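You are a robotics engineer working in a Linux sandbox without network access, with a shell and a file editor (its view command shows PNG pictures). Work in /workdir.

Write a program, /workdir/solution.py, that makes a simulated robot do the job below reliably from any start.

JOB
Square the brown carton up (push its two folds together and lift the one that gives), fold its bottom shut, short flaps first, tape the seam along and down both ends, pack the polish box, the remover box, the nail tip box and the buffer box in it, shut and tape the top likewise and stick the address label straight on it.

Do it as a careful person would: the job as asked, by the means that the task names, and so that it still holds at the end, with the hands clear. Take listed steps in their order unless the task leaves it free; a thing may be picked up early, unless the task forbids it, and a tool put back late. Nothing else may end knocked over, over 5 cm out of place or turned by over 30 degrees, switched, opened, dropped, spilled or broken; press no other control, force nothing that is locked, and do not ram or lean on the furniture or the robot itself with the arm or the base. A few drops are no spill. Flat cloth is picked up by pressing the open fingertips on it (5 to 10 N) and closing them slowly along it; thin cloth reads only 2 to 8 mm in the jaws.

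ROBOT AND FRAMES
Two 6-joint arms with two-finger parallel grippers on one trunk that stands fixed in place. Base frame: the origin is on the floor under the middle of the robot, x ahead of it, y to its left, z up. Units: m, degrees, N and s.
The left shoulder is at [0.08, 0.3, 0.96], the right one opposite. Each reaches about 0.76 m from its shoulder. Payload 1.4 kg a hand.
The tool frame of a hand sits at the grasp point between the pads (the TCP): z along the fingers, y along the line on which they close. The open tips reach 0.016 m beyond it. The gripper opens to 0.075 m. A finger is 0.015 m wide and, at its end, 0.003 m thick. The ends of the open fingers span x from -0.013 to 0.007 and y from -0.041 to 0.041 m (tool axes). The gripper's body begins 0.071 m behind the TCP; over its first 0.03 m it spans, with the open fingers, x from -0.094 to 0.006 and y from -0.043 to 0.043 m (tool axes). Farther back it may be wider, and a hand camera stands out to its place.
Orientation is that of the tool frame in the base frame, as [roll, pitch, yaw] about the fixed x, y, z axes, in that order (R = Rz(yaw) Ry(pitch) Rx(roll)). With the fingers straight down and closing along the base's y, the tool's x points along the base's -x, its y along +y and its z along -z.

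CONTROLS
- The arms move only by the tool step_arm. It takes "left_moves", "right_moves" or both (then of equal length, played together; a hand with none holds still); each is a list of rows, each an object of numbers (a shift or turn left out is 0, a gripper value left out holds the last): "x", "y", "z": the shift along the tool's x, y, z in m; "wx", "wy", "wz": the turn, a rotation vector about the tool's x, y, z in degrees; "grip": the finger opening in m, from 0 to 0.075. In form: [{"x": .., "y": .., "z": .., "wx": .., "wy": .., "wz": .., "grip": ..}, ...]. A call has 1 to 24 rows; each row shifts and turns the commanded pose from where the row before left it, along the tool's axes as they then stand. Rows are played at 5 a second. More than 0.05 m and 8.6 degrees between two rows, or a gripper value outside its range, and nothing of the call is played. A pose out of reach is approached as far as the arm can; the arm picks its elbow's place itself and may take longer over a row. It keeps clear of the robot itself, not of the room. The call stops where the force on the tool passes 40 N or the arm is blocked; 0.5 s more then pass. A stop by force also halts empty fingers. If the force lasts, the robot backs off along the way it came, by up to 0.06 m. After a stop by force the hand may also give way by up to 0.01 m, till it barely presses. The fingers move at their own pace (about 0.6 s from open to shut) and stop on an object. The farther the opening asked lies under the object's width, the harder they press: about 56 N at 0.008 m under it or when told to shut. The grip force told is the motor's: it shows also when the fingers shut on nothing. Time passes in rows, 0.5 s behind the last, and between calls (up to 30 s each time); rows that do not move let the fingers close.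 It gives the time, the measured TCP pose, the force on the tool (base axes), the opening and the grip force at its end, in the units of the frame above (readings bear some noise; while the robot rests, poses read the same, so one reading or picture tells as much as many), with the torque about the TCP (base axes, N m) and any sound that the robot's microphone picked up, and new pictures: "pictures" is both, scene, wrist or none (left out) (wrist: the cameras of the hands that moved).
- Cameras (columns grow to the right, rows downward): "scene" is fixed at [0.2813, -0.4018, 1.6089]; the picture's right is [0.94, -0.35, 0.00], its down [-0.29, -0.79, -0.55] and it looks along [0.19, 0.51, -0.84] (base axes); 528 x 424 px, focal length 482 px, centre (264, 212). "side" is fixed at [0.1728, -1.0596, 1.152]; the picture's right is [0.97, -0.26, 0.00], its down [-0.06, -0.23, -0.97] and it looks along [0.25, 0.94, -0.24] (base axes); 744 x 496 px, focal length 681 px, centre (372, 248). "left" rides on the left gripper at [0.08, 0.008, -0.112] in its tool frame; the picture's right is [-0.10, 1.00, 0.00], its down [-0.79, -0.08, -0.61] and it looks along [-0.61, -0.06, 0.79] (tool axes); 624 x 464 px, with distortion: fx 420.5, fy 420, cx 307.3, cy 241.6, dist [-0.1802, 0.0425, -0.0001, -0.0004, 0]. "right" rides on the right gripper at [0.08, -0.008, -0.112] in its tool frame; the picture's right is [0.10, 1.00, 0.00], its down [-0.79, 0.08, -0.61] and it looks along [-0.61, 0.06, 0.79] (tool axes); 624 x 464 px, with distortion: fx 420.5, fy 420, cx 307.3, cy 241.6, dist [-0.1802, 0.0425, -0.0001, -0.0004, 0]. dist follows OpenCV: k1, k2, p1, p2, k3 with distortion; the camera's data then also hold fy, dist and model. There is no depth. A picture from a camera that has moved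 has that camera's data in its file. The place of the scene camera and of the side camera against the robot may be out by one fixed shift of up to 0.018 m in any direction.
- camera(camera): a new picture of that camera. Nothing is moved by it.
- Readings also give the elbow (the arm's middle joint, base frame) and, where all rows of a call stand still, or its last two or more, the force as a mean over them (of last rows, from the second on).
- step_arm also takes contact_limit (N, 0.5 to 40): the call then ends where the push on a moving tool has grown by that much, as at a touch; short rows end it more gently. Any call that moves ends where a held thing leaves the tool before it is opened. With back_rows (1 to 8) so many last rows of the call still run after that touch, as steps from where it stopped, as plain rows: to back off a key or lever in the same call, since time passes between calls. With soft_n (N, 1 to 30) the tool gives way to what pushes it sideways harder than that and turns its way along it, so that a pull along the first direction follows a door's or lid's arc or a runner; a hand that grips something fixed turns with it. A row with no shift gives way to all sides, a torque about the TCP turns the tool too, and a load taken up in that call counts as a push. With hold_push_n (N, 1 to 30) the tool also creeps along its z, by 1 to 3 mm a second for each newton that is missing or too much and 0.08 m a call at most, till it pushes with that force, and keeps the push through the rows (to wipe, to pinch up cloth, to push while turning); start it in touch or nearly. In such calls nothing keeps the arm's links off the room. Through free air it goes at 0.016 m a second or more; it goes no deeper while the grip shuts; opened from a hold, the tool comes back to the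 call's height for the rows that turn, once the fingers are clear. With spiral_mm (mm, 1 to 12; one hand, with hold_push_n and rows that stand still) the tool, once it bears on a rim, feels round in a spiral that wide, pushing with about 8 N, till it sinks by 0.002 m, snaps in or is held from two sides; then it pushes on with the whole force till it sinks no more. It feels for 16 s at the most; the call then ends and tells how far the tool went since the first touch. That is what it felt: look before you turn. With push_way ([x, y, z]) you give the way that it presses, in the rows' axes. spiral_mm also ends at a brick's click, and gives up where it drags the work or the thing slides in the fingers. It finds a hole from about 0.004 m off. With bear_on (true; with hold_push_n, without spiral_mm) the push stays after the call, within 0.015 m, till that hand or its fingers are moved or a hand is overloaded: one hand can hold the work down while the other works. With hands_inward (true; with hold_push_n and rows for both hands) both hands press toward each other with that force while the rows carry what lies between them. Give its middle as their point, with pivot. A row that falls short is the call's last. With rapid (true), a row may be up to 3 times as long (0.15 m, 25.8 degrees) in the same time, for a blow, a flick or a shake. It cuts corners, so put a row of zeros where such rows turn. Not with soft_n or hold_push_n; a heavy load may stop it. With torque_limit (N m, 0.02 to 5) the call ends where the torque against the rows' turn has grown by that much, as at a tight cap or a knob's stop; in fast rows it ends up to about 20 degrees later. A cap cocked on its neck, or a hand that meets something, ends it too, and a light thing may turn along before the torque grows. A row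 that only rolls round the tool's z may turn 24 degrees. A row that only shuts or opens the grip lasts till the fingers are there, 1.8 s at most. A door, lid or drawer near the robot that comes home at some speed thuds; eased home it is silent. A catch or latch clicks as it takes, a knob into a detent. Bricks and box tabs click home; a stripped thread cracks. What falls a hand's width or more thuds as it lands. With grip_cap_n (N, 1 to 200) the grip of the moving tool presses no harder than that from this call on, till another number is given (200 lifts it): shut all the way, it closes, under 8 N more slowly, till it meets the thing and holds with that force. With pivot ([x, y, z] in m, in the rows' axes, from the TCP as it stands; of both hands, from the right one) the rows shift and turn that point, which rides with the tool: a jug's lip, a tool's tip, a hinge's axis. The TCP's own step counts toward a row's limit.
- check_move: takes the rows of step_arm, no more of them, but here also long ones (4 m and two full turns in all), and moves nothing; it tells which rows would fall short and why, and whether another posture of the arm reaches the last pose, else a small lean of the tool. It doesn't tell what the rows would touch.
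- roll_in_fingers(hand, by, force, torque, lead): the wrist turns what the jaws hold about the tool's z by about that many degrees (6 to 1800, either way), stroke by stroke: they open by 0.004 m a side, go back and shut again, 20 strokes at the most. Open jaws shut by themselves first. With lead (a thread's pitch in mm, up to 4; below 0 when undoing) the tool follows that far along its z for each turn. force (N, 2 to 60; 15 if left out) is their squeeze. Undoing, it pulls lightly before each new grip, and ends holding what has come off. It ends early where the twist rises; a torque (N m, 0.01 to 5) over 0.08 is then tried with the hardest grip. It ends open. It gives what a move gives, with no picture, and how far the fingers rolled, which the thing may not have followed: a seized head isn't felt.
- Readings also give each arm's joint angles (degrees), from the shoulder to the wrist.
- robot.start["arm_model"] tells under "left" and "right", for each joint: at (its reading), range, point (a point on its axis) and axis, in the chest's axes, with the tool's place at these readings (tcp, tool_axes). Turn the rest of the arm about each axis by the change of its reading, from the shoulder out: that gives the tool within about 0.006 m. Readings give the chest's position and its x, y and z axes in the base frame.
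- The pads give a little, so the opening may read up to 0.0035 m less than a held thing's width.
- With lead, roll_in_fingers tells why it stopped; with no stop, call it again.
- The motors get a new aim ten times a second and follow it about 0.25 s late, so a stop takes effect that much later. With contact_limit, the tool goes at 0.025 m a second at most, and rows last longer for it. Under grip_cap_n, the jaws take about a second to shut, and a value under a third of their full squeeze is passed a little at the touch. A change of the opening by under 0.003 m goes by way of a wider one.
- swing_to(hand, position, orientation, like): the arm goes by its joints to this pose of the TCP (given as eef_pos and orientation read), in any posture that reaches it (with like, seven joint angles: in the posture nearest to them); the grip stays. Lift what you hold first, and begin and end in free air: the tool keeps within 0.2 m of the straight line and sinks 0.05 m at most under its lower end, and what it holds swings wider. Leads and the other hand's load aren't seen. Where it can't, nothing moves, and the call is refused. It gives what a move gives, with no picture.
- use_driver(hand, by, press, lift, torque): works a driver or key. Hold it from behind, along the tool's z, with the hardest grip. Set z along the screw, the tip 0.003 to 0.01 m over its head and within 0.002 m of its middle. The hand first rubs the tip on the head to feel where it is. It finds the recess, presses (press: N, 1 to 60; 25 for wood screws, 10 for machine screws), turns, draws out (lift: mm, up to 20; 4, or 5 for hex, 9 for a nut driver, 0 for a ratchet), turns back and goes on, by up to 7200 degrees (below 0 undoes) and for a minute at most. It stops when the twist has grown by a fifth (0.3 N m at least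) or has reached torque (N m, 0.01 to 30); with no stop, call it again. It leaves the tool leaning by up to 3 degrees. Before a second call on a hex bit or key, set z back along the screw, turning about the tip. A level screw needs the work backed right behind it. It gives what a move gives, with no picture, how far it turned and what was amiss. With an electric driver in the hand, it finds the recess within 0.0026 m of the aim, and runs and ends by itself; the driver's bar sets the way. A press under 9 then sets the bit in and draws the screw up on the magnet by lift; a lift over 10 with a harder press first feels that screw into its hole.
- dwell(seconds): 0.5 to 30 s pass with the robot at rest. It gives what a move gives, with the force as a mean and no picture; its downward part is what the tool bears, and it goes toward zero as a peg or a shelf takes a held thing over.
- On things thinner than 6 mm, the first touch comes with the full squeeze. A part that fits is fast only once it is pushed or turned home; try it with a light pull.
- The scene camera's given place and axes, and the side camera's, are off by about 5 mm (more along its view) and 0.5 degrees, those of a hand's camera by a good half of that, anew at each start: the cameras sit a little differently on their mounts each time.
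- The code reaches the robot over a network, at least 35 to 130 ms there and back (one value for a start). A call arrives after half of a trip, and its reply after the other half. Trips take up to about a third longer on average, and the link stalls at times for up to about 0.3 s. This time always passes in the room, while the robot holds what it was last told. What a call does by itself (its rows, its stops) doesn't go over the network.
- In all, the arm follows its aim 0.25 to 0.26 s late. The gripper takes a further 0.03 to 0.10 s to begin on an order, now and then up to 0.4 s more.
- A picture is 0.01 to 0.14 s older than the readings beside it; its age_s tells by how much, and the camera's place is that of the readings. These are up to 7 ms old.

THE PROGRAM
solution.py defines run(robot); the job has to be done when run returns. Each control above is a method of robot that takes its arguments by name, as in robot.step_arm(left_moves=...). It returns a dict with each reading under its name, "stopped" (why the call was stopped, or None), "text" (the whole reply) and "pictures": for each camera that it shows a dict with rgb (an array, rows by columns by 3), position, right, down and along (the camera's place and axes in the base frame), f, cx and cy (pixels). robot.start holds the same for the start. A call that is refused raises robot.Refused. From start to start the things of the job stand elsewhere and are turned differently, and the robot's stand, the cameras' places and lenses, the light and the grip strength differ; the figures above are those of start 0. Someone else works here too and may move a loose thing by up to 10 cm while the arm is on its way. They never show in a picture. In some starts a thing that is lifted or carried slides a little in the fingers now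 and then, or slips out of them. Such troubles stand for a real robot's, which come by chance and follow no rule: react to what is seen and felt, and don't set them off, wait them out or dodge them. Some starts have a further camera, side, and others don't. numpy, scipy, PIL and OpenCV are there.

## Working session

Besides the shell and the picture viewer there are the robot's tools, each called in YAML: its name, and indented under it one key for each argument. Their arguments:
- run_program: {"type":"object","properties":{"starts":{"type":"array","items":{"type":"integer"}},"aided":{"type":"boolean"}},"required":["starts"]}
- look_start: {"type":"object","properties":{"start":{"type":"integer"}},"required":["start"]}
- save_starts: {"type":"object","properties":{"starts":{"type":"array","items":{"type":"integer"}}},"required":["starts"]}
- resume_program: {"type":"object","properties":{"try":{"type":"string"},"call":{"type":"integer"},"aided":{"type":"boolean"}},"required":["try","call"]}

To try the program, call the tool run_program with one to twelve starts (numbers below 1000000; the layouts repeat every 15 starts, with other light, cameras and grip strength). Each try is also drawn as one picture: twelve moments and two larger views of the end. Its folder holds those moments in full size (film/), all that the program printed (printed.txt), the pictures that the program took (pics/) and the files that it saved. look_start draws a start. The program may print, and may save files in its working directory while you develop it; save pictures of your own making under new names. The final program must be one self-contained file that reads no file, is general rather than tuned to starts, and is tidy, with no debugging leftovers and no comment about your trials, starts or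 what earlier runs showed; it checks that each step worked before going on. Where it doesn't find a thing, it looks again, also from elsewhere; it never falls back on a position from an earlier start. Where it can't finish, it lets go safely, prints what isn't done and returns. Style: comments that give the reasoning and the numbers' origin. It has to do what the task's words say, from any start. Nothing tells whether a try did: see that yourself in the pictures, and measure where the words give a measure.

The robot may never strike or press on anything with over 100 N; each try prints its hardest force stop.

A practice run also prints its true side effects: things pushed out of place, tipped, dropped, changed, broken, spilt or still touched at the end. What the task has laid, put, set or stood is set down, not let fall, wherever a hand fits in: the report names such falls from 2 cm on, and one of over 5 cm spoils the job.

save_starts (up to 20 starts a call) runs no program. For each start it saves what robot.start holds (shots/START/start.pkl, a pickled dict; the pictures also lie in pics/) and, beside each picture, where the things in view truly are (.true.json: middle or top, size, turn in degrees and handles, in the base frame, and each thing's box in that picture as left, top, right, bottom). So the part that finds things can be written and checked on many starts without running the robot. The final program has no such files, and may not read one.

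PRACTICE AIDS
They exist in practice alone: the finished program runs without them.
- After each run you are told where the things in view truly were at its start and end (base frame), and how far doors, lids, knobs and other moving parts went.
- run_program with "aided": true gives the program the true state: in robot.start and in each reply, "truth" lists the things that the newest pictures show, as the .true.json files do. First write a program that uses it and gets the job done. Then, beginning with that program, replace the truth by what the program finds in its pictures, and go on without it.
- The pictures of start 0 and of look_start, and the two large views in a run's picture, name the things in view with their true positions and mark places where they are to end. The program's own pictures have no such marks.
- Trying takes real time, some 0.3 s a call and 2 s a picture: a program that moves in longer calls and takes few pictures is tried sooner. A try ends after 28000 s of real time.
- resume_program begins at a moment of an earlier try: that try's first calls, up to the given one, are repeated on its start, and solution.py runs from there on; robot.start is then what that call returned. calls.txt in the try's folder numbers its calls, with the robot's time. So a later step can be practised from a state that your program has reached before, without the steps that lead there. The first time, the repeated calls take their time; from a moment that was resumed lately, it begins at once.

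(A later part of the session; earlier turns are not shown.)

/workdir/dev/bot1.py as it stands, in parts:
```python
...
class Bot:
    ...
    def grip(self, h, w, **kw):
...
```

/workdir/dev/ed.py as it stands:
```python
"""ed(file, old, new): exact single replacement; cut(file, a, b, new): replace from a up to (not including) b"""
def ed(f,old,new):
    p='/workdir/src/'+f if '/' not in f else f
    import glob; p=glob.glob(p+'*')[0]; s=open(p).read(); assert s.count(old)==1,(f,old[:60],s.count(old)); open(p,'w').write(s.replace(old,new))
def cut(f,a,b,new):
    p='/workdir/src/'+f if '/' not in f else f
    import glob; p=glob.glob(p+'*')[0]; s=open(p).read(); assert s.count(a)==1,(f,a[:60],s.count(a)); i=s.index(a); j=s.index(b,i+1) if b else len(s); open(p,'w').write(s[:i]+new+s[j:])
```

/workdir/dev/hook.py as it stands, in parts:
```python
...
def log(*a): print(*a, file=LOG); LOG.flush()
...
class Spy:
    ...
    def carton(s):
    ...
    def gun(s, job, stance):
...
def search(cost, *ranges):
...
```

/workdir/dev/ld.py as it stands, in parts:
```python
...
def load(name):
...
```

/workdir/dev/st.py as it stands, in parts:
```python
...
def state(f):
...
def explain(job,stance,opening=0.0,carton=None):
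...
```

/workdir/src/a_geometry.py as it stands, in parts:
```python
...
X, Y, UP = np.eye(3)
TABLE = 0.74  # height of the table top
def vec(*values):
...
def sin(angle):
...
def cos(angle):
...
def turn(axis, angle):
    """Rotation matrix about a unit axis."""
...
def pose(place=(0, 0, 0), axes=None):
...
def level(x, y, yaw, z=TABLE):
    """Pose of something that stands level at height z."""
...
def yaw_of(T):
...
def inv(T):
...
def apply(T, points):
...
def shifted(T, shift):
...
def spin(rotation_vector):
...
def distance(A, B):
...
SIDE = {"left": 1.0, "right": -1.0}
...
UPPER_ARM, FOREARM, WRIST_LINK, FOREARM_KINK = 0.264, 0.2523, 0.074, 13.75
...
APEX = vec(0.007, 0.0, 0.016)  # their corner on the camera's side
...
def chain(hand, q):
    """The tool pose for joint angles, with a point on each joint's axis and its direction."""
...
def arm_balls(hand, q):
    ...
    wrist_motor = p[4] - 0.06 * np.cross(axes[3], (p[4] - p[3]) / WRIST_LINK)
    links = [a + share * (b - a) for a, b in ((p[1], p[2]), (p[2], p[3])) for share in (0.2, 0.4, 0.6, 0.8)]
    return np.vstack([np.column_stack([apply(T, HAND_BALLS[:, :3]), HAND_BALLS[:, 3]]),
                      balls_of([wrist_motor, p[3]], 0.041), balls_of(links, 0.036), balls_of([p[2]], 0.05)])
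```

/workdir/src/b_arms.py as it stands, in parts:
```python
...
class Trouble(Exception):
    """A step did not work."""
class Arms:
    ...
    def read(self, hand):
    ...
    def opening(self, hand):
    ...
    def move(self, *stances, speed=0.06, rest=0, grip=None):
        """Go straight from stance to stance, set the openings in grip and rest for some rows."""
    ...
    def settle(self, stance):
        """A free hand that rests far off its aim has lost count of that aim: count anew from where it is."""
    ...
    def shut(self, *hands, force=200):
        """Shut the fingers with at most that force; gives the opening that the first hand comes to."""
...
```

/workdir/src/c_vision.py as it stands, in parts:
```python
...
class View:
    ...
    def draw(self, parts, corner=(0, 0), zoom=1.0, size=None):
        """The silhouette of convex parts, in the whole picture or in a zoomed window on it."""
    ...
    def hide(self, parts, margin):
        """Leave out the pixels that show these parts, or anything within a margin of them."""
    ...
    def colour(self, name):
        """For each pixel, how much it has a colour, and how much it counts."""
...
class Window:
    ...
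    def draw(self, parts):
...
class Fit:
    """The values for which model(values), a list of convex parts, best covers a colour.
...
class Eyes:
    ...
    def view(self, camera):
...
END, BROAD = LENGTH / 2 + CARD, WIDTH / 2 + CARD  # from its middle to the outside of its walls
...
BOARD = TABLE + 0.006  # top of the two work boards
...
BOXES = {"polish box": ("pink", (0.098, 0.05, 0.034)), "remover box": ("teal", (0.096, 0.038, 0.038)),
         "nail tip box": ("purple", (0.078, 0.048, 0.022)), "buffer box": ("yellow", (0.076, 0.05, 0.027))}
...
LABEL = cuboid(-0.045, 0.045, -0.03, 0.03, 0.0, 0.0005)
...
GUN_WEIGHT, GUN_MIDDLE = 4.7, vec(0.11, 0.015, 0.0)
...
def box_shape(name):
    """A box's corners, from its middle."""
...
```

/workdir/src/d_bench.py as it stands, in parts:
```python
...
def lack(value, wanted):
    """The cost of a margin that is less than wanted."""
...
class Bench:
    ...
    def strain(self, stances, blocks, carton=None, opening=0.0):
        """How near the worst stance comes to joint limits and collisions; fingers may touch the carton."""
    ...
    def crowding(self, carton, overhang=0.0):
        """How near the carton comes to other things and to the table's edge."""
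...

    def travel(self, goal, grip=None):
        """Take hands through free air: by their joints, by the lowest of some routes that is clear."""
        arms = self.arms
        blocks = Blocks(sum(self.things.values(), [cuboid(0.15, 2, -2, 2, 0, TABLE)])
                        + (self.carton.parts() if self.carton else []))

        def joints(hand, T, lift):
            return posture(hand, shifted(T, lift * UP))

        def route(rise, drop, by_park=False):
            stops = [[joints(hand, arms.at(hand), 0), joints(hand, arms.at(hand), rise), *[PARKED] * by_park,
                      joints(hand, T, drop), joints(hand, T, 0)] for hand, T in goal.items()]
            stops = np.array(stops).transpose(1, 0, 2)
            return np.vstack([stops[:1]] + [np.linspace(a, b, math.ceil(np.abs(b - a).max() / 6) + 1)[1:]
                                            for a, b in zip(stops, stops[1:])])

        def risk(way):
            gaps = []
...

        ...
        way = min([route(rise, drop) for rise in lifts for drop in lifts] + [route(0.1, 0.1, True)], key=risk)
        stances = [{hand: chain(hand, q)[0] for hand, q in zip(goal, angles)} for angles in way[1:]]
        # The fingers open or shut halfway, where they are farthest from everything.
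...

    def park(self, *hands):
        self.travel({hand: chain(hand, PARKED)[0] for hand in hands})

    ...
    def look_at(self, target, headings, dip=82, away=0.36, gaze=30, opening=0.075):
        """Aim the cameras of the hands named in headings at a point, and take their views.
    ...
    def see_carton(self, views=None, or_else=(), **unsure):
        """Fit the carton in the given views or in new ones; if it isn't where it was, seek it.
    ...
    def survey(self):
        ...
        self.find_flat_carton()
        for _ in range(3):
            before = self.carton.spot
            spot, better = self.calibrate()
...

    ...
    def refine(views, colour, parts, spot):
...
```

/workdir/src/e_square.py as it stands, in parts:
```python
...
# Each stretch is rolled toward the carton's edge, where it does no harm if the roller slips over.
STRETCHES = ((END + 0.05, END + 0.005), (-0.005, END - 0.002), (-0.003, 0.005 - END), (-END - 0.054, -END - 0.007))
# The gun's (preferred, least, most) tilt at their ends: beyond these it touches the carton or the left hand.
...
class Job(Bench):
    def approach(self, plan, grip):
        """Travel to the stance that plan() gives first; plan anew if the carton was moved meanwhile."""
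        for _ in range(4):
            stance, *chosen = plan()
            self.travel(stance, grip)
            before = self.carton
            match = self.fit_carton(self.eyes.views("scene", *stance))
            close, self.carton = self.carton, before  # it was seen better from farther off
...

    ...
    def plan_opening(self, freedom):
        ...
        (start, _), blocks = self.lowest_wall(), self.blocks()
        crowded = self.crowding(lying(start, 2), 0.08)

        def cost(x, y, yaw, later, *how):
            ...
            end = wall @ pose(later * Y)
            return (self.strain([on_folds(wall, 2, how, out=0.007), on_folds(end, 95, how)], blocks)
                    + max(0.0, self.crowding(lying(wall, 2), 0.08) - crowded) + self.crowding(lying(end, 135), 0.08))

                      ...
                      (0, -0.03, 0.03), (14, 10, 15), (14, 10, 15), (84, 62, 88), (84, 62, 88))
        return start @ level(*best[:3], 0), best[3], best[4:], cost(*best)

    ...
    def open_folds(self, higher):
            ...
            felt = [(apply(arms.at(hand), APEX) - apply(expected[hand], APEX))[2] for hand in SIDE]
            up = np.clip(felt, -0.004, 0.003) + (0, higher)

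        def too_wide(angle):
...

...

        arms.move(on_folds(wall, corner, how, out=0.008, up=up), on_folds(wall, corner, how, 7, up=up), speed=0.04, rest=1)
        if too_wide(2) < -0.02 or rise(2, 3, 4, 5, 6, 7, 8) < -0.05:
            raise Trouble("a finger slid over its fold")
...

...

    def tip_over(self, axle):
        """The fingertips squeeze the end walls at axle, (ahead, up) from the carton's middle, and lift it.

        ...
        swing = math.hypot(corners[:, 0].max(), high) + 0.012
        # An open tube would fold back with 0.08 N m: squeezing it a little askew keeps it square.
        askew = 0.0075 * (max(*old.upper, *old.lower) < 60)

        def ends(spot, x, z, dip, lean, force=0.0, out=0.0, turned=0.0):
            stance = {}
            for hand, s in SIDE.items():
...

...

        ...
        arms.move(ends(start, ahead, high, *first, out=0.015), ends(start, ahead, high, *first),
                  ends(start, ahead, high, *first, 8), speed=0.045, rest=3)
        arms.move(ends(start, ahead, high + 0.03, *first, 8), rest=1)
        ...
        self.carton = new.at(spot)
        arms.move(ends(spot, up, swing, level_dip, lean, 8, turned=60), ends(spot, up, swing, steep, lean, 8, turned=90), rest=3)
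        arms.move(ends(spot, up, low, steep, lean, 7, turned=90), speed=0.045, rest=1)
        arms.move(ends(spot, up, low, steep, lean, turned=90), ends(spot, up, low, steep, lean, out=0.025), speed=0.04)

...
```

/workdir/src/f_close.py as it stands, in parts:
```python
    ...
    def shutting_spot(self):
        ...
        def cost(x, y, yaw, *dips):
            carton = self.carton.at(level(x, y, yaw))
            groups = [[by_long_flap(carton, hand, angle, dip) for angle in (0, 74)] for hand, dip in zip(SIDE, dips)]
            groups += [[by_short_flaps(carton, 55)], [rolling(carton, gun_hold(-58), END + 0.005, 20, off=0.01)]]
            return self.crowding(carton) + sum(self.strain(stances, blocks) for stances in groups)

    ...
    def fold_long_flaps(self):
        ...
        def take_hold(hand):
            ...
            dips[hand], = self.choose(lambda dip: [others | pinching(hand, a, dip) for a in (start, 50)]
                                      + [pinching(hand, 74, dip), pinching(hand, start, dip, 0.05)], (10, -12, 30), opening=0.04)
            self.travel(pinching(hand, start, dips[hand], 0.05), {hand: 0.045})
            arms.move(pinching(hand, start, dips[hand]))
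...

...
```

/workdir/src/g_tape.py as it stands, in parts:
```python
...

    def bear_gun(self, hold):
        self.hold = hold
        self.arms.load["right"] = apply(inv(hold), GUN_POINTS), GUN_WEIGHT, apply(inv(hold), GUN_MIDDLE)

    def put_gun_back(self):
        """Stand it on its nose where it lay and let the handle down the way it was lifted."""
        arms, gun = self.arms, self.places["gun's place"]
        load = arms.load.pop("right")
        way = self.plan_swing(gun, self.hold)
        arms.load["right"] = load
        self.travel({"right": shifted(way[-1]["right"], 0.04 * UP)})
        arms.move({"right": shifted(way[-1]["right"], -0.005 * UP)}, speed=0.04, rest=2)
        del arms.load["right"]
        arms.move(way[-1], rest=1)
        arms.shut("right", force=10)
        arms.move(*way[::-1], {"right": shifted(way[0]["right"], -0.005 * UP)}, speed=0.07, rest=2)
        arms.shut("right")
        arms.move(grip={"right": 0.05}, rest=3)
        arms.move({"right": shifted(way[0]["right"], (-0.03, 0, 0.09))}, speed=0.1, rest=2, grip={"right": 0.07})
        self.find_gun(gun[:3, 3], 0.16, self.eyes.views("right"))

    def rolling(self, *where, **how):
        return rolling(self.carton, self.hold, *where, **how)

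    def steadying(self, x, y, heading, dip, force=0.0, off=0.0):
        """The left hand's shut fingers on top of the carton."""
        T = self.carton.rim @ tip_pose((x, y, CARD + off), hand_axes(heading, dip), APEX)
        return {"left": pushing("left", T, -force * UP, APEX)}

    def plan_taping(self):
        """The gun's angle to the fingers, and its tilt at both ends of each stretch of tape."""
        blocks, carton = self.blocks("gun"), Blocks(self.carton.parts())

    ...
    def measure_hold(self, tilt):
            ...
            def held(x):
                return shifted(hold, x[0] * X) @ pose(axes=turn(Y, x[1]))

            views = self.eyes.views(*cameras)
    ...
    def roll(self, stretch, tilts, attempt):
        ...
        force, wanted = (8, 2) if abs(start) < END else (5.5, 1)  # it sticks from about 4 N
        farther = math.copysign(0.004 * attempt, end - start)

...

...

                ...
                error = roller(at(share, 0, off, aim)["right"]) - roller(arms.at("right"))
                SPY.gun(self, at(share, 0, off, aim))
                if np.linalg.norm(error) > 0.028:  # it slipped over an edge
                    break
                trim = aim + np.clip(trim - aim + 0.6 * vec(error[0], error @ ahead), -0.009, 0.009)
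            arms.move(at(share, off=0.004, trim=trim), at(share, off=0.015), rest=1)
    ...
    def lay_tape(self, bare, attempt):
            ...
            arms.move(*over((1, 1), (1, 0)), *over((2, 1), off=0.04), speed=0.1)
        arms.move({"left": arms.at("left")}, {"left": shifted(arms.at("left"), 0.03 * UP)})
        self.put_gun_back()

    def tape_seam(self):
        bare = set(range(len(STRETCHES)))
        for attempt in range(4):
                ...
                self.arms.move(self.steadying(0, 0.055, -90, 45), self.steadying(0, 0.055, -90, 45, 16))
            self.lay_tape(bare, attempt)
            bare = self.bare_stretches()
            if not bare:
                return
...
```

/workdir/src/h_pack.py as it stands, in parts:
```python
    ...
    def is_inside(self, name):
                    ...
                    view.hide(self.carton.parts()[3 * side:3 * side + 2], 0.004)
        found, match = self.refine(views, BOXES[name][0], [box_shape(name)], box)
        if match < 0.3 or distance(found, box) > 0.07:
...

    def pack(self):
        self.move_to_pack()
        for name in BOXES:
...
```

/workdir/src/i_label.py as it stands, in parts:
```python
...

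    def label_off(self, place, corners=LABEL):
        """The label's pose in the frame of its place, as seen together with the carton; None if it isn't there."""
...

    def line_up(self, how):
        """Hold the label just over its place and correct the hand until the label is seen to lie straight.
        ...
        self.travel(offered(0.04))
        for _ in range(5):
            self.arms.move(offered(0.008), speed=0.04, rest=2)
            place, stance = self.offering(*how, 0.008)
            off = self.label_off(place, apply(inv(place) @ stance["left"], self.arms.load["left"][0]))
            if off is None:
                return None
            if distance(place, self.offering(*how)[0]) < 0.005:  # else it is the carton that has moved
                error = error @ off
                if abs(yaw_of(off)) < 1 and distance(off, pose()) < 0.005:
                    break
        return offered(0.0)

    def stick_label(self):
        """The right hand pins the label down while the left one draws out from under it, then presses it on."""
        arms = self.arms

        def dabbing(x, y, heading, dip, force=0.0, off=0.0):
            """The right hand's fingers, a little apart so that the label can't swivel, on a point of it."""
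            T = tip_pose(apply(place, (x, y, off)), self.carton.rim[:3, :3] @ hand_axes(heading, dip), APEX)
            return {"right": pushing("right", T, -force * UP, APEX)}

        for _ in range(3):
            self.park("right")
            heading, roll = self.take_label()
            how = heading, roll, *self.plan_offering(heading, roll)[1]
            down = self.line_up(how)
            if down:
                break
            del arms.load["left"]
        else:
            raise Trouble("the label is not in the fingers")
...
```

View /workdir/v/a.png

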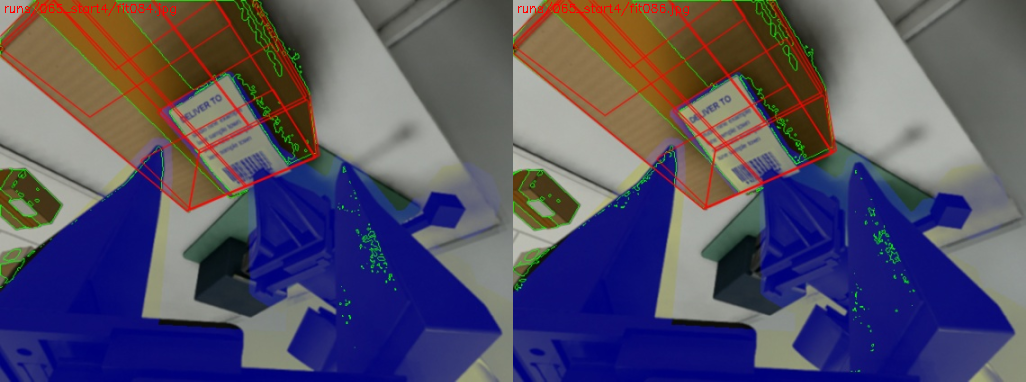

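```bash
cd /workdir && cat > dev/x8.py <<'EOF'
exec(open('/workdir/dev/ld.py').read())
d='/workdir/runs/065_start4/'
for n in (83,87):
    f=pickle.load(open(d+'fit%03d.pkl'%n,'rb')); v=load(d+f['views'][0]); raw=pickle.load(open(d+f['views'][0],'rb'))
    t=raw['truth']['address label']; print({k:t[k] for k in t if k in('yaw','tilt','centre','foot_top_z')}, 'cam',v.T[:3,3])
    for roll in (90,-90):
        L=raw['at']['left']@inv(label_hold(0,0,roll))
        if L[2,2]>0: print('hand says',L[:3,3],Rotation.from_matrix(L[:3,:3]).as_euler('xyz',degrees=True))
    for sp in (0,8):
        F=Fit([v],'white',lambda x:[apply(level(*x[:3],.8535)@pose(axes=turn(Y,x[3])@turn(X,x[4])),LABEL)],[*f['values'],7,0],(.02,.02,15,sp,sp)); print(F.values,F.match)
im=cv2.imread(d+'fit087.jpg'); cv2.imwrite('/workdir/v/a.png',cv2.resize(im[50:250,160:380],None,fx=2.5,fy=2.5))
EOF
python3 dev/x8.py
```

```text
{'centre': [0.414, 0.043, 0.856], 'yaw': 172.0, 'tilt': 17, 'foot_top_z': [0.843, 0.869]} cam [ 0.281 -0.078  1.077]
hand says [0.415 0.043 0.859] [ -0.215   8.303 -84.5  ]
[   0.424    0.04  -101.668    7.       0.   ] 0.9246383387890371
[  0.425   0.041 -98.785  16.187  -2.138] 0.9531422974580622
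{'centre': [0.409, 0.049, 0.855], 'yaw': 171.0, 'tilt': 17, 'foot_top_z': [0.842, 0.868]} cam [ 0.285 -0.074  1.076]
hand says [0.41  0.05  0.858] [ -0.222   8.357 -85.49 ]
[   0.419    0.044 -102.497    7.       0.   ] 0.968737159522576
[  0.419   0.045 -99.912  16.342  -1.709] 0.9838955955315821
```

View /workdir/v/a.png

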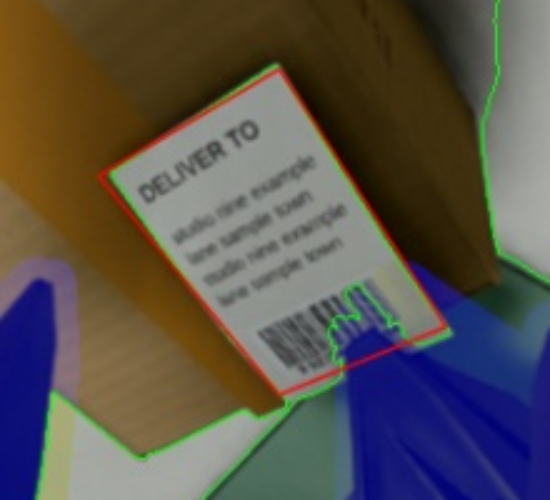

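```bash
cd /workdir
python3 - <<'EOF'
exec(open('/workdir/dev/ed.py').read())
# label
cut('i_','    def label_off(self','    def line_up','''    def label_off(self, place, above=0.0):
        """The label's pose in the frame of its place, as seen together with the carton; None if it isn't there.

        Held above the carton, it droops by an unknown angle.
        """
        views = self.look_at(place[:3, 3], {"right": yaw_of(self.carton.spot) + 50}, 105, 0.3, 26)
        on_rim, droop = inv(self.carton.rim) @ place, 12 * bool(above)

        def label(x):
            return [apply(level(*x[:3], place[2, 3] + above) @ pose(axes=spin((*x[3:], 0))), LABEL)]

        fit = Fit(views, "white", label, [*place[:2, 3], yaw_of(place), 0, 0], (0.02, 0.02, 15, droop, droop))
        views[0].hide(label(fit.values), 0.004)
        self.see_carton(views, shift=0.01)
        return inv(self.carton.rim @ on_rim) @ level(*fit.values[:3], place[2, 3]) if fit.match > 0.4 else None

''')
ed('i_','''            self.arms.move(offered(0.008), speed=0.04, rest=2)
            place, stance = self.offering(*how, 0.008)
            off = self.label_off(place, apply(inv(place) @ stance["left"], self.arms.load["left"][0]))
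''','''            self.arms.move(offered(0.014), speed=0.04, rest=2)
            place = self.offering(*how)[0]
            off = self.label_off(place, 0.019)
''')
# forearm
ed('a_','''    links = [a + share * (b - a) for a, b in ((p[1], p[2]), (p[2], p[3])) for share in (0.2, 0.4, 0.6, 0.8)]
''','''    kink = p[3] + turn(axes[2], FOREARM_KINK) @ (p[2] - p[3])
    links = [a + share * (b - a) for a, b in ((p[1], p[2]), (kink, p[3])) for share in (0.2, 0.4, 0.6, 0.8)]
''')
# opening
ed('e_','''        crowded = self.crowding(lying(start, 2), 0.08)
''','''        crowded = self.crowding(lying(start, 2), 0.11)
''')
cut('e_','            return (self.strain([on_folds(wall, 2, how, out=0.007), on_folds(end','        return start @ level(*best','''            stances = [on_folds(wall, 2, how, out=0.008), on_folds(end, 95, how)]
            return (self.strain(stances, blocks) + lack(min(apply(T, APEX)[0] for T in stances[0].values()) - self.edge, 0.03)
                    + max(0.0, self.crowding(lying(wall, 2), 0.11) - crowded) + self.crowding(lying(end, 135), 0.11))

        best = search(cost, *[(0, -k * freedom, k * freedom) for k in (1, 0.5, 200)], (0, -0.09, 0),
                      (0, -0.03, 0.03), (14, 11, 15), (14, 11, 15), (84, 58, 88), (84, 58, 88))
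''')
ed('e_','''            up = np.clip(felt, -0.004, 0.003) + (0, higher)
''','''            up = np.clip(felt - (BOARD - TABLE) * (np.array(felt) > 0.003), -0.004, 0.003) + (0, higher)  # or a board
''')
ed('e_','''        arms.move(on_folds(wall, corner, how, out=0.008, up=up), on_folds(wall, corner, how, 7, up=up), speed=0.04, rest=1)
''','''        arms.move(*[on_folds(wall, corner, how, out=out, up=up) for out in (0.008, -0.004)],
                  on_folds(wall, corner, how, 7, up=up), speed=0.03, rest=1)
''')
# flips
ed('e_','''        for _ in range(4):
            old = self.carton
            try:
                self.tip_over(axle)
''','''        for askew in (0.006, 0.003, 0.009, 0.005, 0.001):
            old = self.carton
            try:
                # An open tube is squeezed gently, or it shears, and a little askew, against its creases' spring.
                self.tip_over(axle, *((4.5, askew) if max(*old.upper, *old.lower) < 60 else (8, 0.0)))
''')
ed('e_','def tip_over(self, axle):','def tip_over(self, axle, squeeze, askew):')
cut('e_','        # An open tube would fold back','\n        def ends(','')
s=open('src/e_square.py').read()
s=s.replace('*first, 8)','*first, squeeze)').replace('lean, 8, turned','lean, squeeze, turned').replace('lean, 7, turned','lean, squeeze, turned')
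s=s.replace('''turned=60), ends(spot, up, swing, steep''','''turned=60),
                  ends(spot, up, swing, steep''')
open('src/e_square.py','w').write(s)
# flaps
ed('f_','''            groups = [[by_long_flap(carton, hand, angle, dip) for angle in (0, 74)] for hand, dip in zip(SIDE, dips)]
''','''            groups = [[by_long_flap(carton, hand, angle, dip, back) for angle, back in ((0, 0), (0, 0.02), (74, 0))]
                      for hand, dip in zip(SIDE, dips)]
''')
ed('f_','pinching(hand, start, dip, 0.05)], (10','pinching(hand, start, dip, 0.02)], (10')
ed('f_','pinching(hand, start, dips[hand], 0.05)','pinching(hand, start, dips[hand], 0.04)')
# travel
ed('d_','''    def travel(self, goal, grip=None):
        """Take hands through free air: by their joints, by the lowest of some routes that is clear."""
''','''    def travel(self, goal, grip=None):
        """Take hands through free air; after a stop, once more by a new route and slowly."""
        try:
            self.follow(self.route_to(goal), grip or {}, 0.24)
        except Trouble:
            self.follow(self.route_to(goal), grip or {}, 0.08)
        self.arms.settle(goal)

    def follow(self, stances, grip, speed):
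        """The fingers open or shut halfway, where they are farthest from everything."""
        half = len(stances) // 2 * any(abs(self.arms.opening(hand) - opening) > 0.002 for hand, opening in grip.items())
        self.arms.move(*stances[:half], speed=speed)
        self.arms.move(*stances[half:], speed=speed, rest=2, grip=grip)

    def route_to(self, goal):
        """Stances along the shortest clear one of some routes, each of them straight in the joints."""
''')
cut('d_','        stances = [{hand: chain(hand, q)[0] for hand, q in zip(goal, angles)}','\n    def park','''        return [{hand: chain(hand, q)[0] for hand, q in zip(goal, angles)} for angles in way[1:]]
''')
# gun
cut('g_','''        for _ in range(3):
            self.close_in("gun"''','\n    def bear_gun','''        for _ in range(5):
            last = self.places["gun"]
            self.close_in("gun", plan, self.find_gun, {"right": 0.07})
            if "gun's place" not in self.places or distance(last, self.places["gun"]) > 0.02:
                self.places["gun's place"] = self.places["gun"]  # it goes back to where it was put, by whomever
            way = self.plan_swing(self.places["gun"], hold)
            arms.move({"right": shifted(way[0]["right"], 0.05 * UP)}, {"right": shifted(way[0]["right"], -0.002 * UP)}, rest=1)
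            arms.shut("right", force=10)
            if self.has_gun():
                arms.move(*way, speed=0.07, rest=3)
                arms.shut("right")
                self.bear_gun(hold)
                arms.move({"right": shifted(arms.at("right"), 0.04 * UP)})
            if self.has_gun():
                del self.things["gun"]
                return
            self.seek_gun()
        raise Trouble("the gun does not stay between the fingers")

    def has_gun(self):
        return 0.015 < self.arms.opening("right") < 0.028  # its handle is 0.022 thick

    def seek_gun(self):
        """Take the empty hand up from wherever the gun was let go, and see where that lies."""
        arms = self.arms
        arms.load.pop("right", None)
        arms.move({"right": arms.at("right")}, grip={"right": 0.05}, rest=3)
        arms.move({"right": shifted(arms.at("right"), (-0.03, 0, 0.09))}, speed=0.1, rest=2, grip={"right": 0.07})
        self.find_gun(self.places["gun's place"][:3, 3], 0.25, self.eyes.views("right"))
''')
cut('g_','    def put_gun_back','    def rolling(self','''    def put_gun_back(self):
        """Stand it on its nose where it lay and let the handle down the way it was lifted; then push it straight."""
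        arms, home = self.arms, self.places["gun's place"]
        if "right" in arms.load:
            load = arms.load.pop("right")
            way = self.plan_swing(home @ pose(0.018 * X), self.hold)  # the nose is dragged back by about that much
            arms.load["right"] = load
            self.travel({"right": shifted(way[-1]["right"], 0.04 * UP)})
            if self.has_gun():
                arms.move({"right": shifted(way[-1]["right"], -0.005 * UP)}, speed=0.04, rest=2)
                del arms.load["right"]
                arms.move(way[-1], rest=1)
                arms.shut("right", force=10)
                arms.move(*way[::-1], {"right": shifted(way[0]["right"], -0.005 * UP)}, speed=0.07, rest=2)
                arms.shut("right")
            self.seek_gun()
        for _ in range(2):
            off = inv(home @ pose(GUN_MIDDLE)) @ self.places["gun"] @ pose(GUN_MIDDLE)
            if distance(off, pose()) < 0.03 and abs(yaw_of(off)) < 15:
                return
            start, goal = (self.plan_swing(gun, self.hold)[0]["right"] for gun in (self.places["gun"], home))
            self.travel({"right": shifted(start, 0.06 * UP)}, {"right": 0.07})
            arms.move({"right": shifted(start, -0.002 * UP)}, rest=1)
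            arms.shut("right")
            arms.move(*[{"right": shifted(T, lift * UP)} for T, lift in ((start, 0.02), (goal, 0.02), (goal, -0.005))], rest=2)
            self.seek_gun()

''')
ed('g_','''                return shifted(hold, x[0] * X) @ pose(axes=turn(Y, x[1]))
''','''                """The hand sags under the gun, which has also swivelled by an unknown angle."""
                return shifted(hold, x[0] * vec(cos(tilt), -sin(tilt), 0)) @ pose(axes=turn(Y, x[1]))
''')
ed('g_','0.004 * attempt, end - start','0.006 * attempt, end - start')
ed('g_','-0.009, 0.009)','-0.012, 0.012)')
ed('g_','''                SPY.gun(self, at(share, 0, off, aim))
''','''                SPY.gun(self, at(share, 0, off, aim))
                if not self.has_gun():
                    raise Trouble("the gun slipped out of the fingers")
''')
ed('e_','(-0.003, 0.005 - END)','(-0.003, 0.003 - END)')
# packing
cut('h_','''        found, match = self.refine(views, BOXES[name][0]''','\n    def pack','''        # In the brown shade only a part of it keeps its colour.
        windows = [(view.draw([apply(box, box_shape(name))]) * view.clear, view.colour(BOXES[name][0])[0]) for view in views]
        return sum((window * has).sum() for window, has in windows) > 0.08 * sum(window.sum() for window, _ in windows)
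''')
EOF
cat > dev/x7.py <<'EOF'
exec(open('/workdir/dev/st.py').read())
for n in (1,2,3):
    J=state('runs/065_start%d/state_survey.txt'%n); w,l,how,c=J.plan_opening(.1); print(n,'edge %.3f'%J.edge,w[:2,3],yaw_of(w),l,how,c,J.plan_opening(0)[-1],explain(J,on_folds(w,2,how,out=.008)),'|',explain(J,on_folds(w@pose(l*Y),95,how)),J.crowding(lying(w,2),.11),J.crowding(lying(w@pose(l*Y),135),.11))
EOF
python3 dev/x7.py
```

```text
1 edge 0.346 [ 0.406 -0.114] 4.858491328692904 -0.061284004361962886 [-0.02  11.817 13.724 59.33  72.193] 0.0035340743235735355 14.071308164805815  |  0.0 0.003101965299808939
2 edge 0.336 [ 0.518 -0.088] -0.8869853228596668 -0.02040699425795483 [-0.004 13.66  13.986 67.843 84.407] 0.014472637634951283 0.015019525681275231  |  0.0 2.8746424139981297e-05
3 edge 0.122 [ 0.336 -0.045] 8.403506835141641 -0.008695780479130034 [ 0.    13.901 13.919 83.5   84.993] 0.0003115636900322561 1.1047084062356978  |  0.12396508431696648 3.691270644834043e-05
```

```bash
cd /workdir && python3 - <<'EOF'
exec(open('/workdir/dev/ed.py').read())
ed('g_','''            self.lay_tape(bare, attempt)
            bare = self.bare_stretches()
''','''            for slips in range(4):
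                try:
                    self.lay_tape(bare, attempt)
                    break
                except Trouble:
                    if self.has_gun() or "gun" in self.things or slips == 3:
                        raise
                    self.seek_gun()
            self.arms.move({"left": self.arms.at("left")}, {"left": shifted(self.arms.at("left"), 0.03 * UP)})
            self.put_gun_back()
            bare = self.bare_stretches()
''')
ed('g_','''        arms.move({"left": arms.at("left")}, {"left": shifted(arms.at("left"), 0.03 * UP)})
        self.put_gun_back()

    def tape_seam''','''
    def tape_seam''')
EOF
cat > dev/tri.sh <<'EOF'
#!/bin/bash
# tri.sh RUN [max lines]: troubles of all starts of a run
for d in /workdir/runs/$1_start*; do echo "--- ${d##*start} $(grep '^==' $d/log.txt | tail -1)"; grep -e TROUBLE -e '!!' -e '   bare' -e thud -e STOP $d/log.txt | grep -v -e 'search plan:' -e 'search steady' -e 'search plan_opening' | sed -E 's/<[a-z_]+:[0-9]+//; s/\| C.*(STOP|heard)/\1/; s/; the commanded.*//; s/stopped in row//; s/ +/ /g' | cut -c1-130 | head -${2:-8}; done
EOF
chmod +x dev/tri.sh
echo "dev/build.py 'survey;square_up;stand_bottom_up;shut_flaps;tape_seam;stand_upright;pack;job.shut_flaps( );job.tape_seam( );stick_label;clear_hands' \"\$@\"" > dev/all.sh; chmod +x dev/all.sh; dev/all.sh
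```

```text
(no output)
```

run_program:
  starts: [1,3,5,7,8,9,10,11,12,13,14]
  aided: true

```text
start 1: the program ran to its end; ended at 1146 s after 570 calls; force stops 1, the hardest at 40 N; side effects: order gun is still touched; order back top is still touched; picture: runs/067_start1/film.png
truly, at the start (base frame, m): brown carton middle [0.499, -0.104, 0.742], turned -88.0 degrees; polish box middle [0.562, 0.319, 0.763], turned 178.0 degrees; brown carton inside top [0.457, -0.106, 0.818], turned -88.0 degrees; remover box middle [0.559, 0.236, 0.765], turned 178.0 degrees; nail tip box middle [0.439, 0.323, 0.757], turned 178.0 degrees; buffer box middle [0.436, 0.24, 0.759], turned 178.0 degrees; address label middle [0.481, 0.129, 0.821], turned 178.0 degrees; brown carton left bottom flap middle [0.416, -0.077, 0.748], turned to 0.0 degrees (shut 90.0, open 0.0); brown carton front bottom flap middle [0.413, -0.107, 0.742], turned to 0.0 degrees (shut 90.0, open 0.0); label feeder middle [0.48, 0.091, 0.783], turned 178.0 degrees; brown carton back bottom flap middle [0.418, -0.257, 0.751], turned to 0.0 degrees (shut 90.0, open 0.0); brown carton left wall middle [0.498, -0.074, 0.748], turned to 2.0 degrees (shut 90.0, open 0.0); green work board middle [0.503, 0.196, 0.743], turned 178.0 degrees; brown carton right bottom flap middle [0.423, -0.287, 0.744], turned to -0.0 degrees (shut 90.0, open 0.0); brown carton back wall middle [0.504, -0.254, 0.751], turned to 178.0 degrees (shut 90.0, open 0.0); brown carton right wall middle [0.506, -0.284, 0.744], turned to 2.0 degrees (shut 90.0, open 0.0)
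truly, at the end (base frame, m): brown carton middle [0.52, -0.116, 0.79], turned -103.0 degrees; address label middle [0.481, 0.129, 0.821], turned 178.0 degrees; brown carton back top flap middle [0.407, -0.093, 0.838], turned to 89.7 degrees (shut 90.0, open 0.0); brown carton back wall middle [0.37, -0.084, 0.79], turned to 91.0 degrees (shut 90.0, open 0.0); brown carton left top flap middle [0.461, -0.033, 0.834], turned to 89.7 degrees (shut 90.0, open 0.0); brown carton left wall middle [0.469, 0.004, 0.79], turned to 89.0 degrees (shut 90.0, open 0.0); red tape gun middle [0.559, 0.035, 1.074], turned -4.0 degrees; brown carton front top flap middle [0.483, -0.108, 0.838], turned to 90.0 degrees (shut 90.0, open 0.0); brown carton right top flap middle [0.429, -0.167, 0.834], turned to 89.7 degrees (shut 90.0, open 0.0); label feeder middle [0.48, 0.091, 0.783], turned 178.0 degrees; brown carton right wall middle [0.421, -0.204, 0.79], turned to 89.0 degrees (shut 90.0, open 0.0); green work board middle [0.503, 0.196, 0.743], turned 178.0 degrees; leaflet middle [0.83, -0.09, 0.873], turned -91.0 degrees
truly, parts that move: brown carton left bottom flap turns from 90 (shut) to 0 (open) degrees: 0 at the start, -3 to 94.4 on the way, 89.7 at the end; brown carton front bottom flap turns from 90 (shut) to 0 (open) degrees: 0 at the start, -2.7 to 90.3 on the way, 90 at the end; brown carton back bottom flap turns from 90 (shut) to 0 (open) degrees: 0 at the start, -1.4 to 90.3 on the way, 89.8 at the end; brown carton left wall turns from 90 (shut) to 0 (open) degrees: 2 at the start, 2 to 135 on the way, 89 at the end; brown carton right bottom flap turns from 90 (shut) to 0 (open) degrees: -0 at the start, -1.2 to 97.3 on the way, 89.7 at the end; brown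 carton back wall turns from 90 (shut) to 0 (open) degrees: 178 at the start, 45 to 178 on the way, 91 at the end; brown carton right wall turns from 90 (shut) to 0 (open) degrees: 2 at the start, 2 to 135 on the way, 89 at the end; brown carton back top flap turns from 90 (shut) to 0 (open) degrees: 0 at the start, -2.5 to 90.3 on the way, 89.7 at the end
FAILED job.tape_seam( ) Trouble('stopped in row 10 (left hand): the arm was blocked (forearm on the other arm); the commande
C[ 0.445 -0.1    0.79 ] y-13 p-90 r-0 w89 fB90 bT90 fT90 lT90 rT90

start 3: the program ran to its end; ended at 464 s after 232 calls; force stops 1, the hardest at 51 N; side effects: order gun is still touched; picture: runs/067_start3/film.png
truly, at the start (base frame, m): brown carton middle [0.328, -0.053, 0.742], turned -78.0 degrees; polish box middle [0.563, 0.154, 0.763], turned 85.0 degrees; brown carton inside top [0.287, -0.062, 0.818], turned -78.0 degrees; remover box middle [0.48, 0.161, 0.765], turned 85.0 degrees; nail tip box middle [0.573, 0.276, 0.757], turned 85.0 degrees; buffer box middle [0.491, 0.283, 0.759], turned 85.0 degrees; address label middle [0.377, 0.245, 0.821], turned 85.0 degrees; label feeder middle [0.339, 0.248, 0.783], turned 85.0 degrees; brown carton left wall middle [0.322, -0.024, 0.748], turned to 2.0 degrees (shut 90.0, open 0.0); brown carton back wall middle [0.36, -0.2, 0.751], turned to 178.0 degrees (shut 90.0, open 0.0); brown carton front bottom flap middle [0.244, -0.071, 0.742], turned to 0.0 degrees (shut 90.0, open 0.0); brown carton left bottom flap middle [0.241, -0.041, 0.748], turned to 0.0 degrees (shut 90.0, open 0.0); brown carton back bottom flap middle [0.275, -0.218, 0.751], turned to 0.0 degrees (shut 90.0, open 0.0);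 green work board middle [0.443, 0.219, 0.743], turned 85.0 degrees; brown carton front top flap middle [0.413, -0.035, 0.742], turned to 0.0 degrees (shut 90.0, open 0.0); brown carton left top flap middle [0.402, -0.006, 0.748], turned to 0.0 degrees (shut 90.0, open 0.0)
truly, at the end (base frame, m): brown carton middle [0.291, -0.028, 0.864], turned -102.0 degrees; polish box middle [0.563, 0.154, 0.763], turned 85.0 degrees; brown carton inside top [0.366, -0.044, 0.906], turned -102.0 degrees; remover box middle [0.48, 0.161, 0.765], turned 85.0 degrees; nail tip box middle [0.573, 0.276, 0.757], turned 85.0 degrees; buffer box middle [0.491, 0.283, 0.759], turned 85.0 degrees; address label middle [0.377, 0.245, 0.821], turned 85.0 degrees; brown carton left bottom flap middle [0.379, 0.02, 0.908], turned to 89.9 degrees (shut 90.0, open 0.0); brown carton front bottom flap middle [0.329, -0.036, 0.912], turned to 90.2 degrees (shut 90.0, open 0.0); brown work board middle [0.337, -0.45, 0.743], turned -88.0 degrees; brown carton left wall middle [0.389, 0.057, 0.864], turned to 87.4 degrees (shut 90.0, open 0.0); red tape gun middle [0.346, -0.484, 0.796], turned 0.0 degrees; brown carton back bottom flap middle [0.403, -0.059, 0.912], turned to 90.1 degrees (shut 90.0, open 0.0); brown carton right bottom flap middle [0.352, -0.115, 0.908], turned to 89.9 degrees (shut 90.0, open 0.0); brown carton front top flap middle [0.291, -0.028, 0.778], turned to 0.2 degrees (shut 90.0, open 0.0); brown carton back wall middle [0.44, -0.067, 0.864], turned to 92.6 degrees (shut 90.0, open 0.0)
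truly, parts that move: brown carton left wall turns from 90 (shut) to 0 (open) degrees: 2 at the start, 2 to 135 on the way, 87.4 at the end; brown carton back wall turns from 90 (shut) to 0 (open) degrees: 178 at the start, 45 to 178 on the way, 92.6 at the end; brown carton front bottom flap turns from 90 (shut) to 0 (open) degrees: 0 at the start, -1.3 to 90.3 on the way, 90.2 at the end; brown carton left bottom flap turns from 90 (shut) to 0 (open) degrees: 0 at the start, -2.5 to 98.9 on the way, 89.9 at the end; brown carton back bottom flap turns from 90 (shut) to 0 (open) degrees: 0 at the start, -1.3 to 90.3 on the way, 90.1 at the end; brown carton front top flap turns from 90 (shut) to 0 (open) degrees: 0 at the start, -0.3 to 1.3 on the way, 0.2 at the end; brown carton left top flap turns from 90 (shut) to 0 (open) degrees: 0 at the start, 0 to 0 on the way, 0 at the end; brown carton right bottom flap turns from 90 (shut) to 0 (open) degrees: -0 at the start, -0.1 to 100.2 on the way, 89.9 at the end
FAILED tape_seam Trouble('stopped in row 5 (right hand): the force on the tool passed its limit at 51 N (the readings
C[ 0.366 -0.048  0.864] y-12 p90 r-0 w87 bB90 fB90 lB90 rB90 fT0

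start 5: the program ran to its end; ended at 250 s after 139 calls; force stops 0; side effects: none; picture: runs/067_start5/film.png
truly, at the start (base frame, m): brown carton middle [0.482, -0.076, 0.742], turned -98.0 degrees; polish box middle [0.369, 0.24, 0.763], turned -91.0 degrees; brown carton inside top [0.44, -0.07, 0.818], turned -98.0 degrees; remover box middle [0.452, 0.239, 0.765], turned -91.0 degrees; nail tip box middle [0.366, 0.117, 0.757], turned -91.0 degrees; buffer box middle [0.449, 0.116, 0.759], turned -91.0 degrees; address label middle [0.56, 0.162, 0.821], turned -91.0 degrees; brown carton front bottom flap middle [0.396, -0.064, 0.742], turned to 0.0 degrees (shut 90.0, open 0.0); brown carton left bottom flap middle [0.405, -0.034, 0.748], turned to 0.0 degrees (shut 90.0, open 0.0); brown carton back bottom flap middle [0.374, -0.212, 0.751], turned to 0.0 degrees (shut 90.0, open 0.0); brown carton left wall middle [0.486, -0.046, 0.748], turned to 2.0 degrees (shut 90.0, open 0.0); brown carton right bottom flap middle [0.374, -0.242, 0.744], turned to -0.0 degrees (shut 90.0, open 0.0); brown carton back wall middle [0.46, -0.225, 0.751], turned to 178.0 degrees (shut 90.0, open 0.0); green work board middle [0.493, 0.183, 0.743], turned -91.0 degrees; brown carton right wall middle [0.455, -0.255, 0.744], turned to 2.0 degrees (shut 90.0, open 0.0); brown carton left top flap middle [0.568, -0.059, 0.748], turned to 0.0 degrees (shut 90.0, open 0.0)
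truly, at the end (base frame, m): brown carton middle [0.44, -0.052, 0.742], turned -86.0 degrees; polish box middle [0.369, 0.24, 0.763], turned -91.0 degrees; brown carton inside top [0.398, -0.055, 0.818], turned -86.0 degrees; remover box middle [0.452, 0.239, 0.765], turned -91.0 degrees; nail tip box middle [0.366, 0.117, 0.757], turned -91.0 degrees; buffer box middle [0.449, 0.116, 0.759], turned -91.0 degrees; address label middle [0.56, 0.162, 0.821], turned -91.0 degrees; brown carton back bottom flap middle [0.357, -0.103, 0.888], turned to 0.3 degrees (shut 90.0, open 0.0); brown carton left bottom flap middle [0.352, 0.026, 0.816], turned to 0.0 degrees (shut 90.0, open 0.0); brown carton right bottom flap middle [0.367, -0.187, 0.814], turned to -0.0 degrees (shut 90.0, open 0.0); brown carton left wall middle [0.434, 0.032, 0.816], turned to 72.3 degrees (shut 90.0, open 0.0); brown carton back wall middle [0.443, -0.097, 0.888], turned to 107.7 degrees (shut 90.0, open 0.0); brown carton right wall middle [0.449, -0.181, 0.815], turned to 72.3 degrees (shut 90.0, open 0.0); brown carton left top flap middle [0.516, 0.037, 0.816], turned to 0.2 degrees (shut 90.0, open 0.0); brown carton back top flap middle [0.529, -0.091, 0.888], turned to 0.2 degrees (shut 90.0, open 0.0); brown carton front bottom flap middle [0.354, -0.058, 0.742], turned to 0.9 degrees (shut 90.0, open 0.0)
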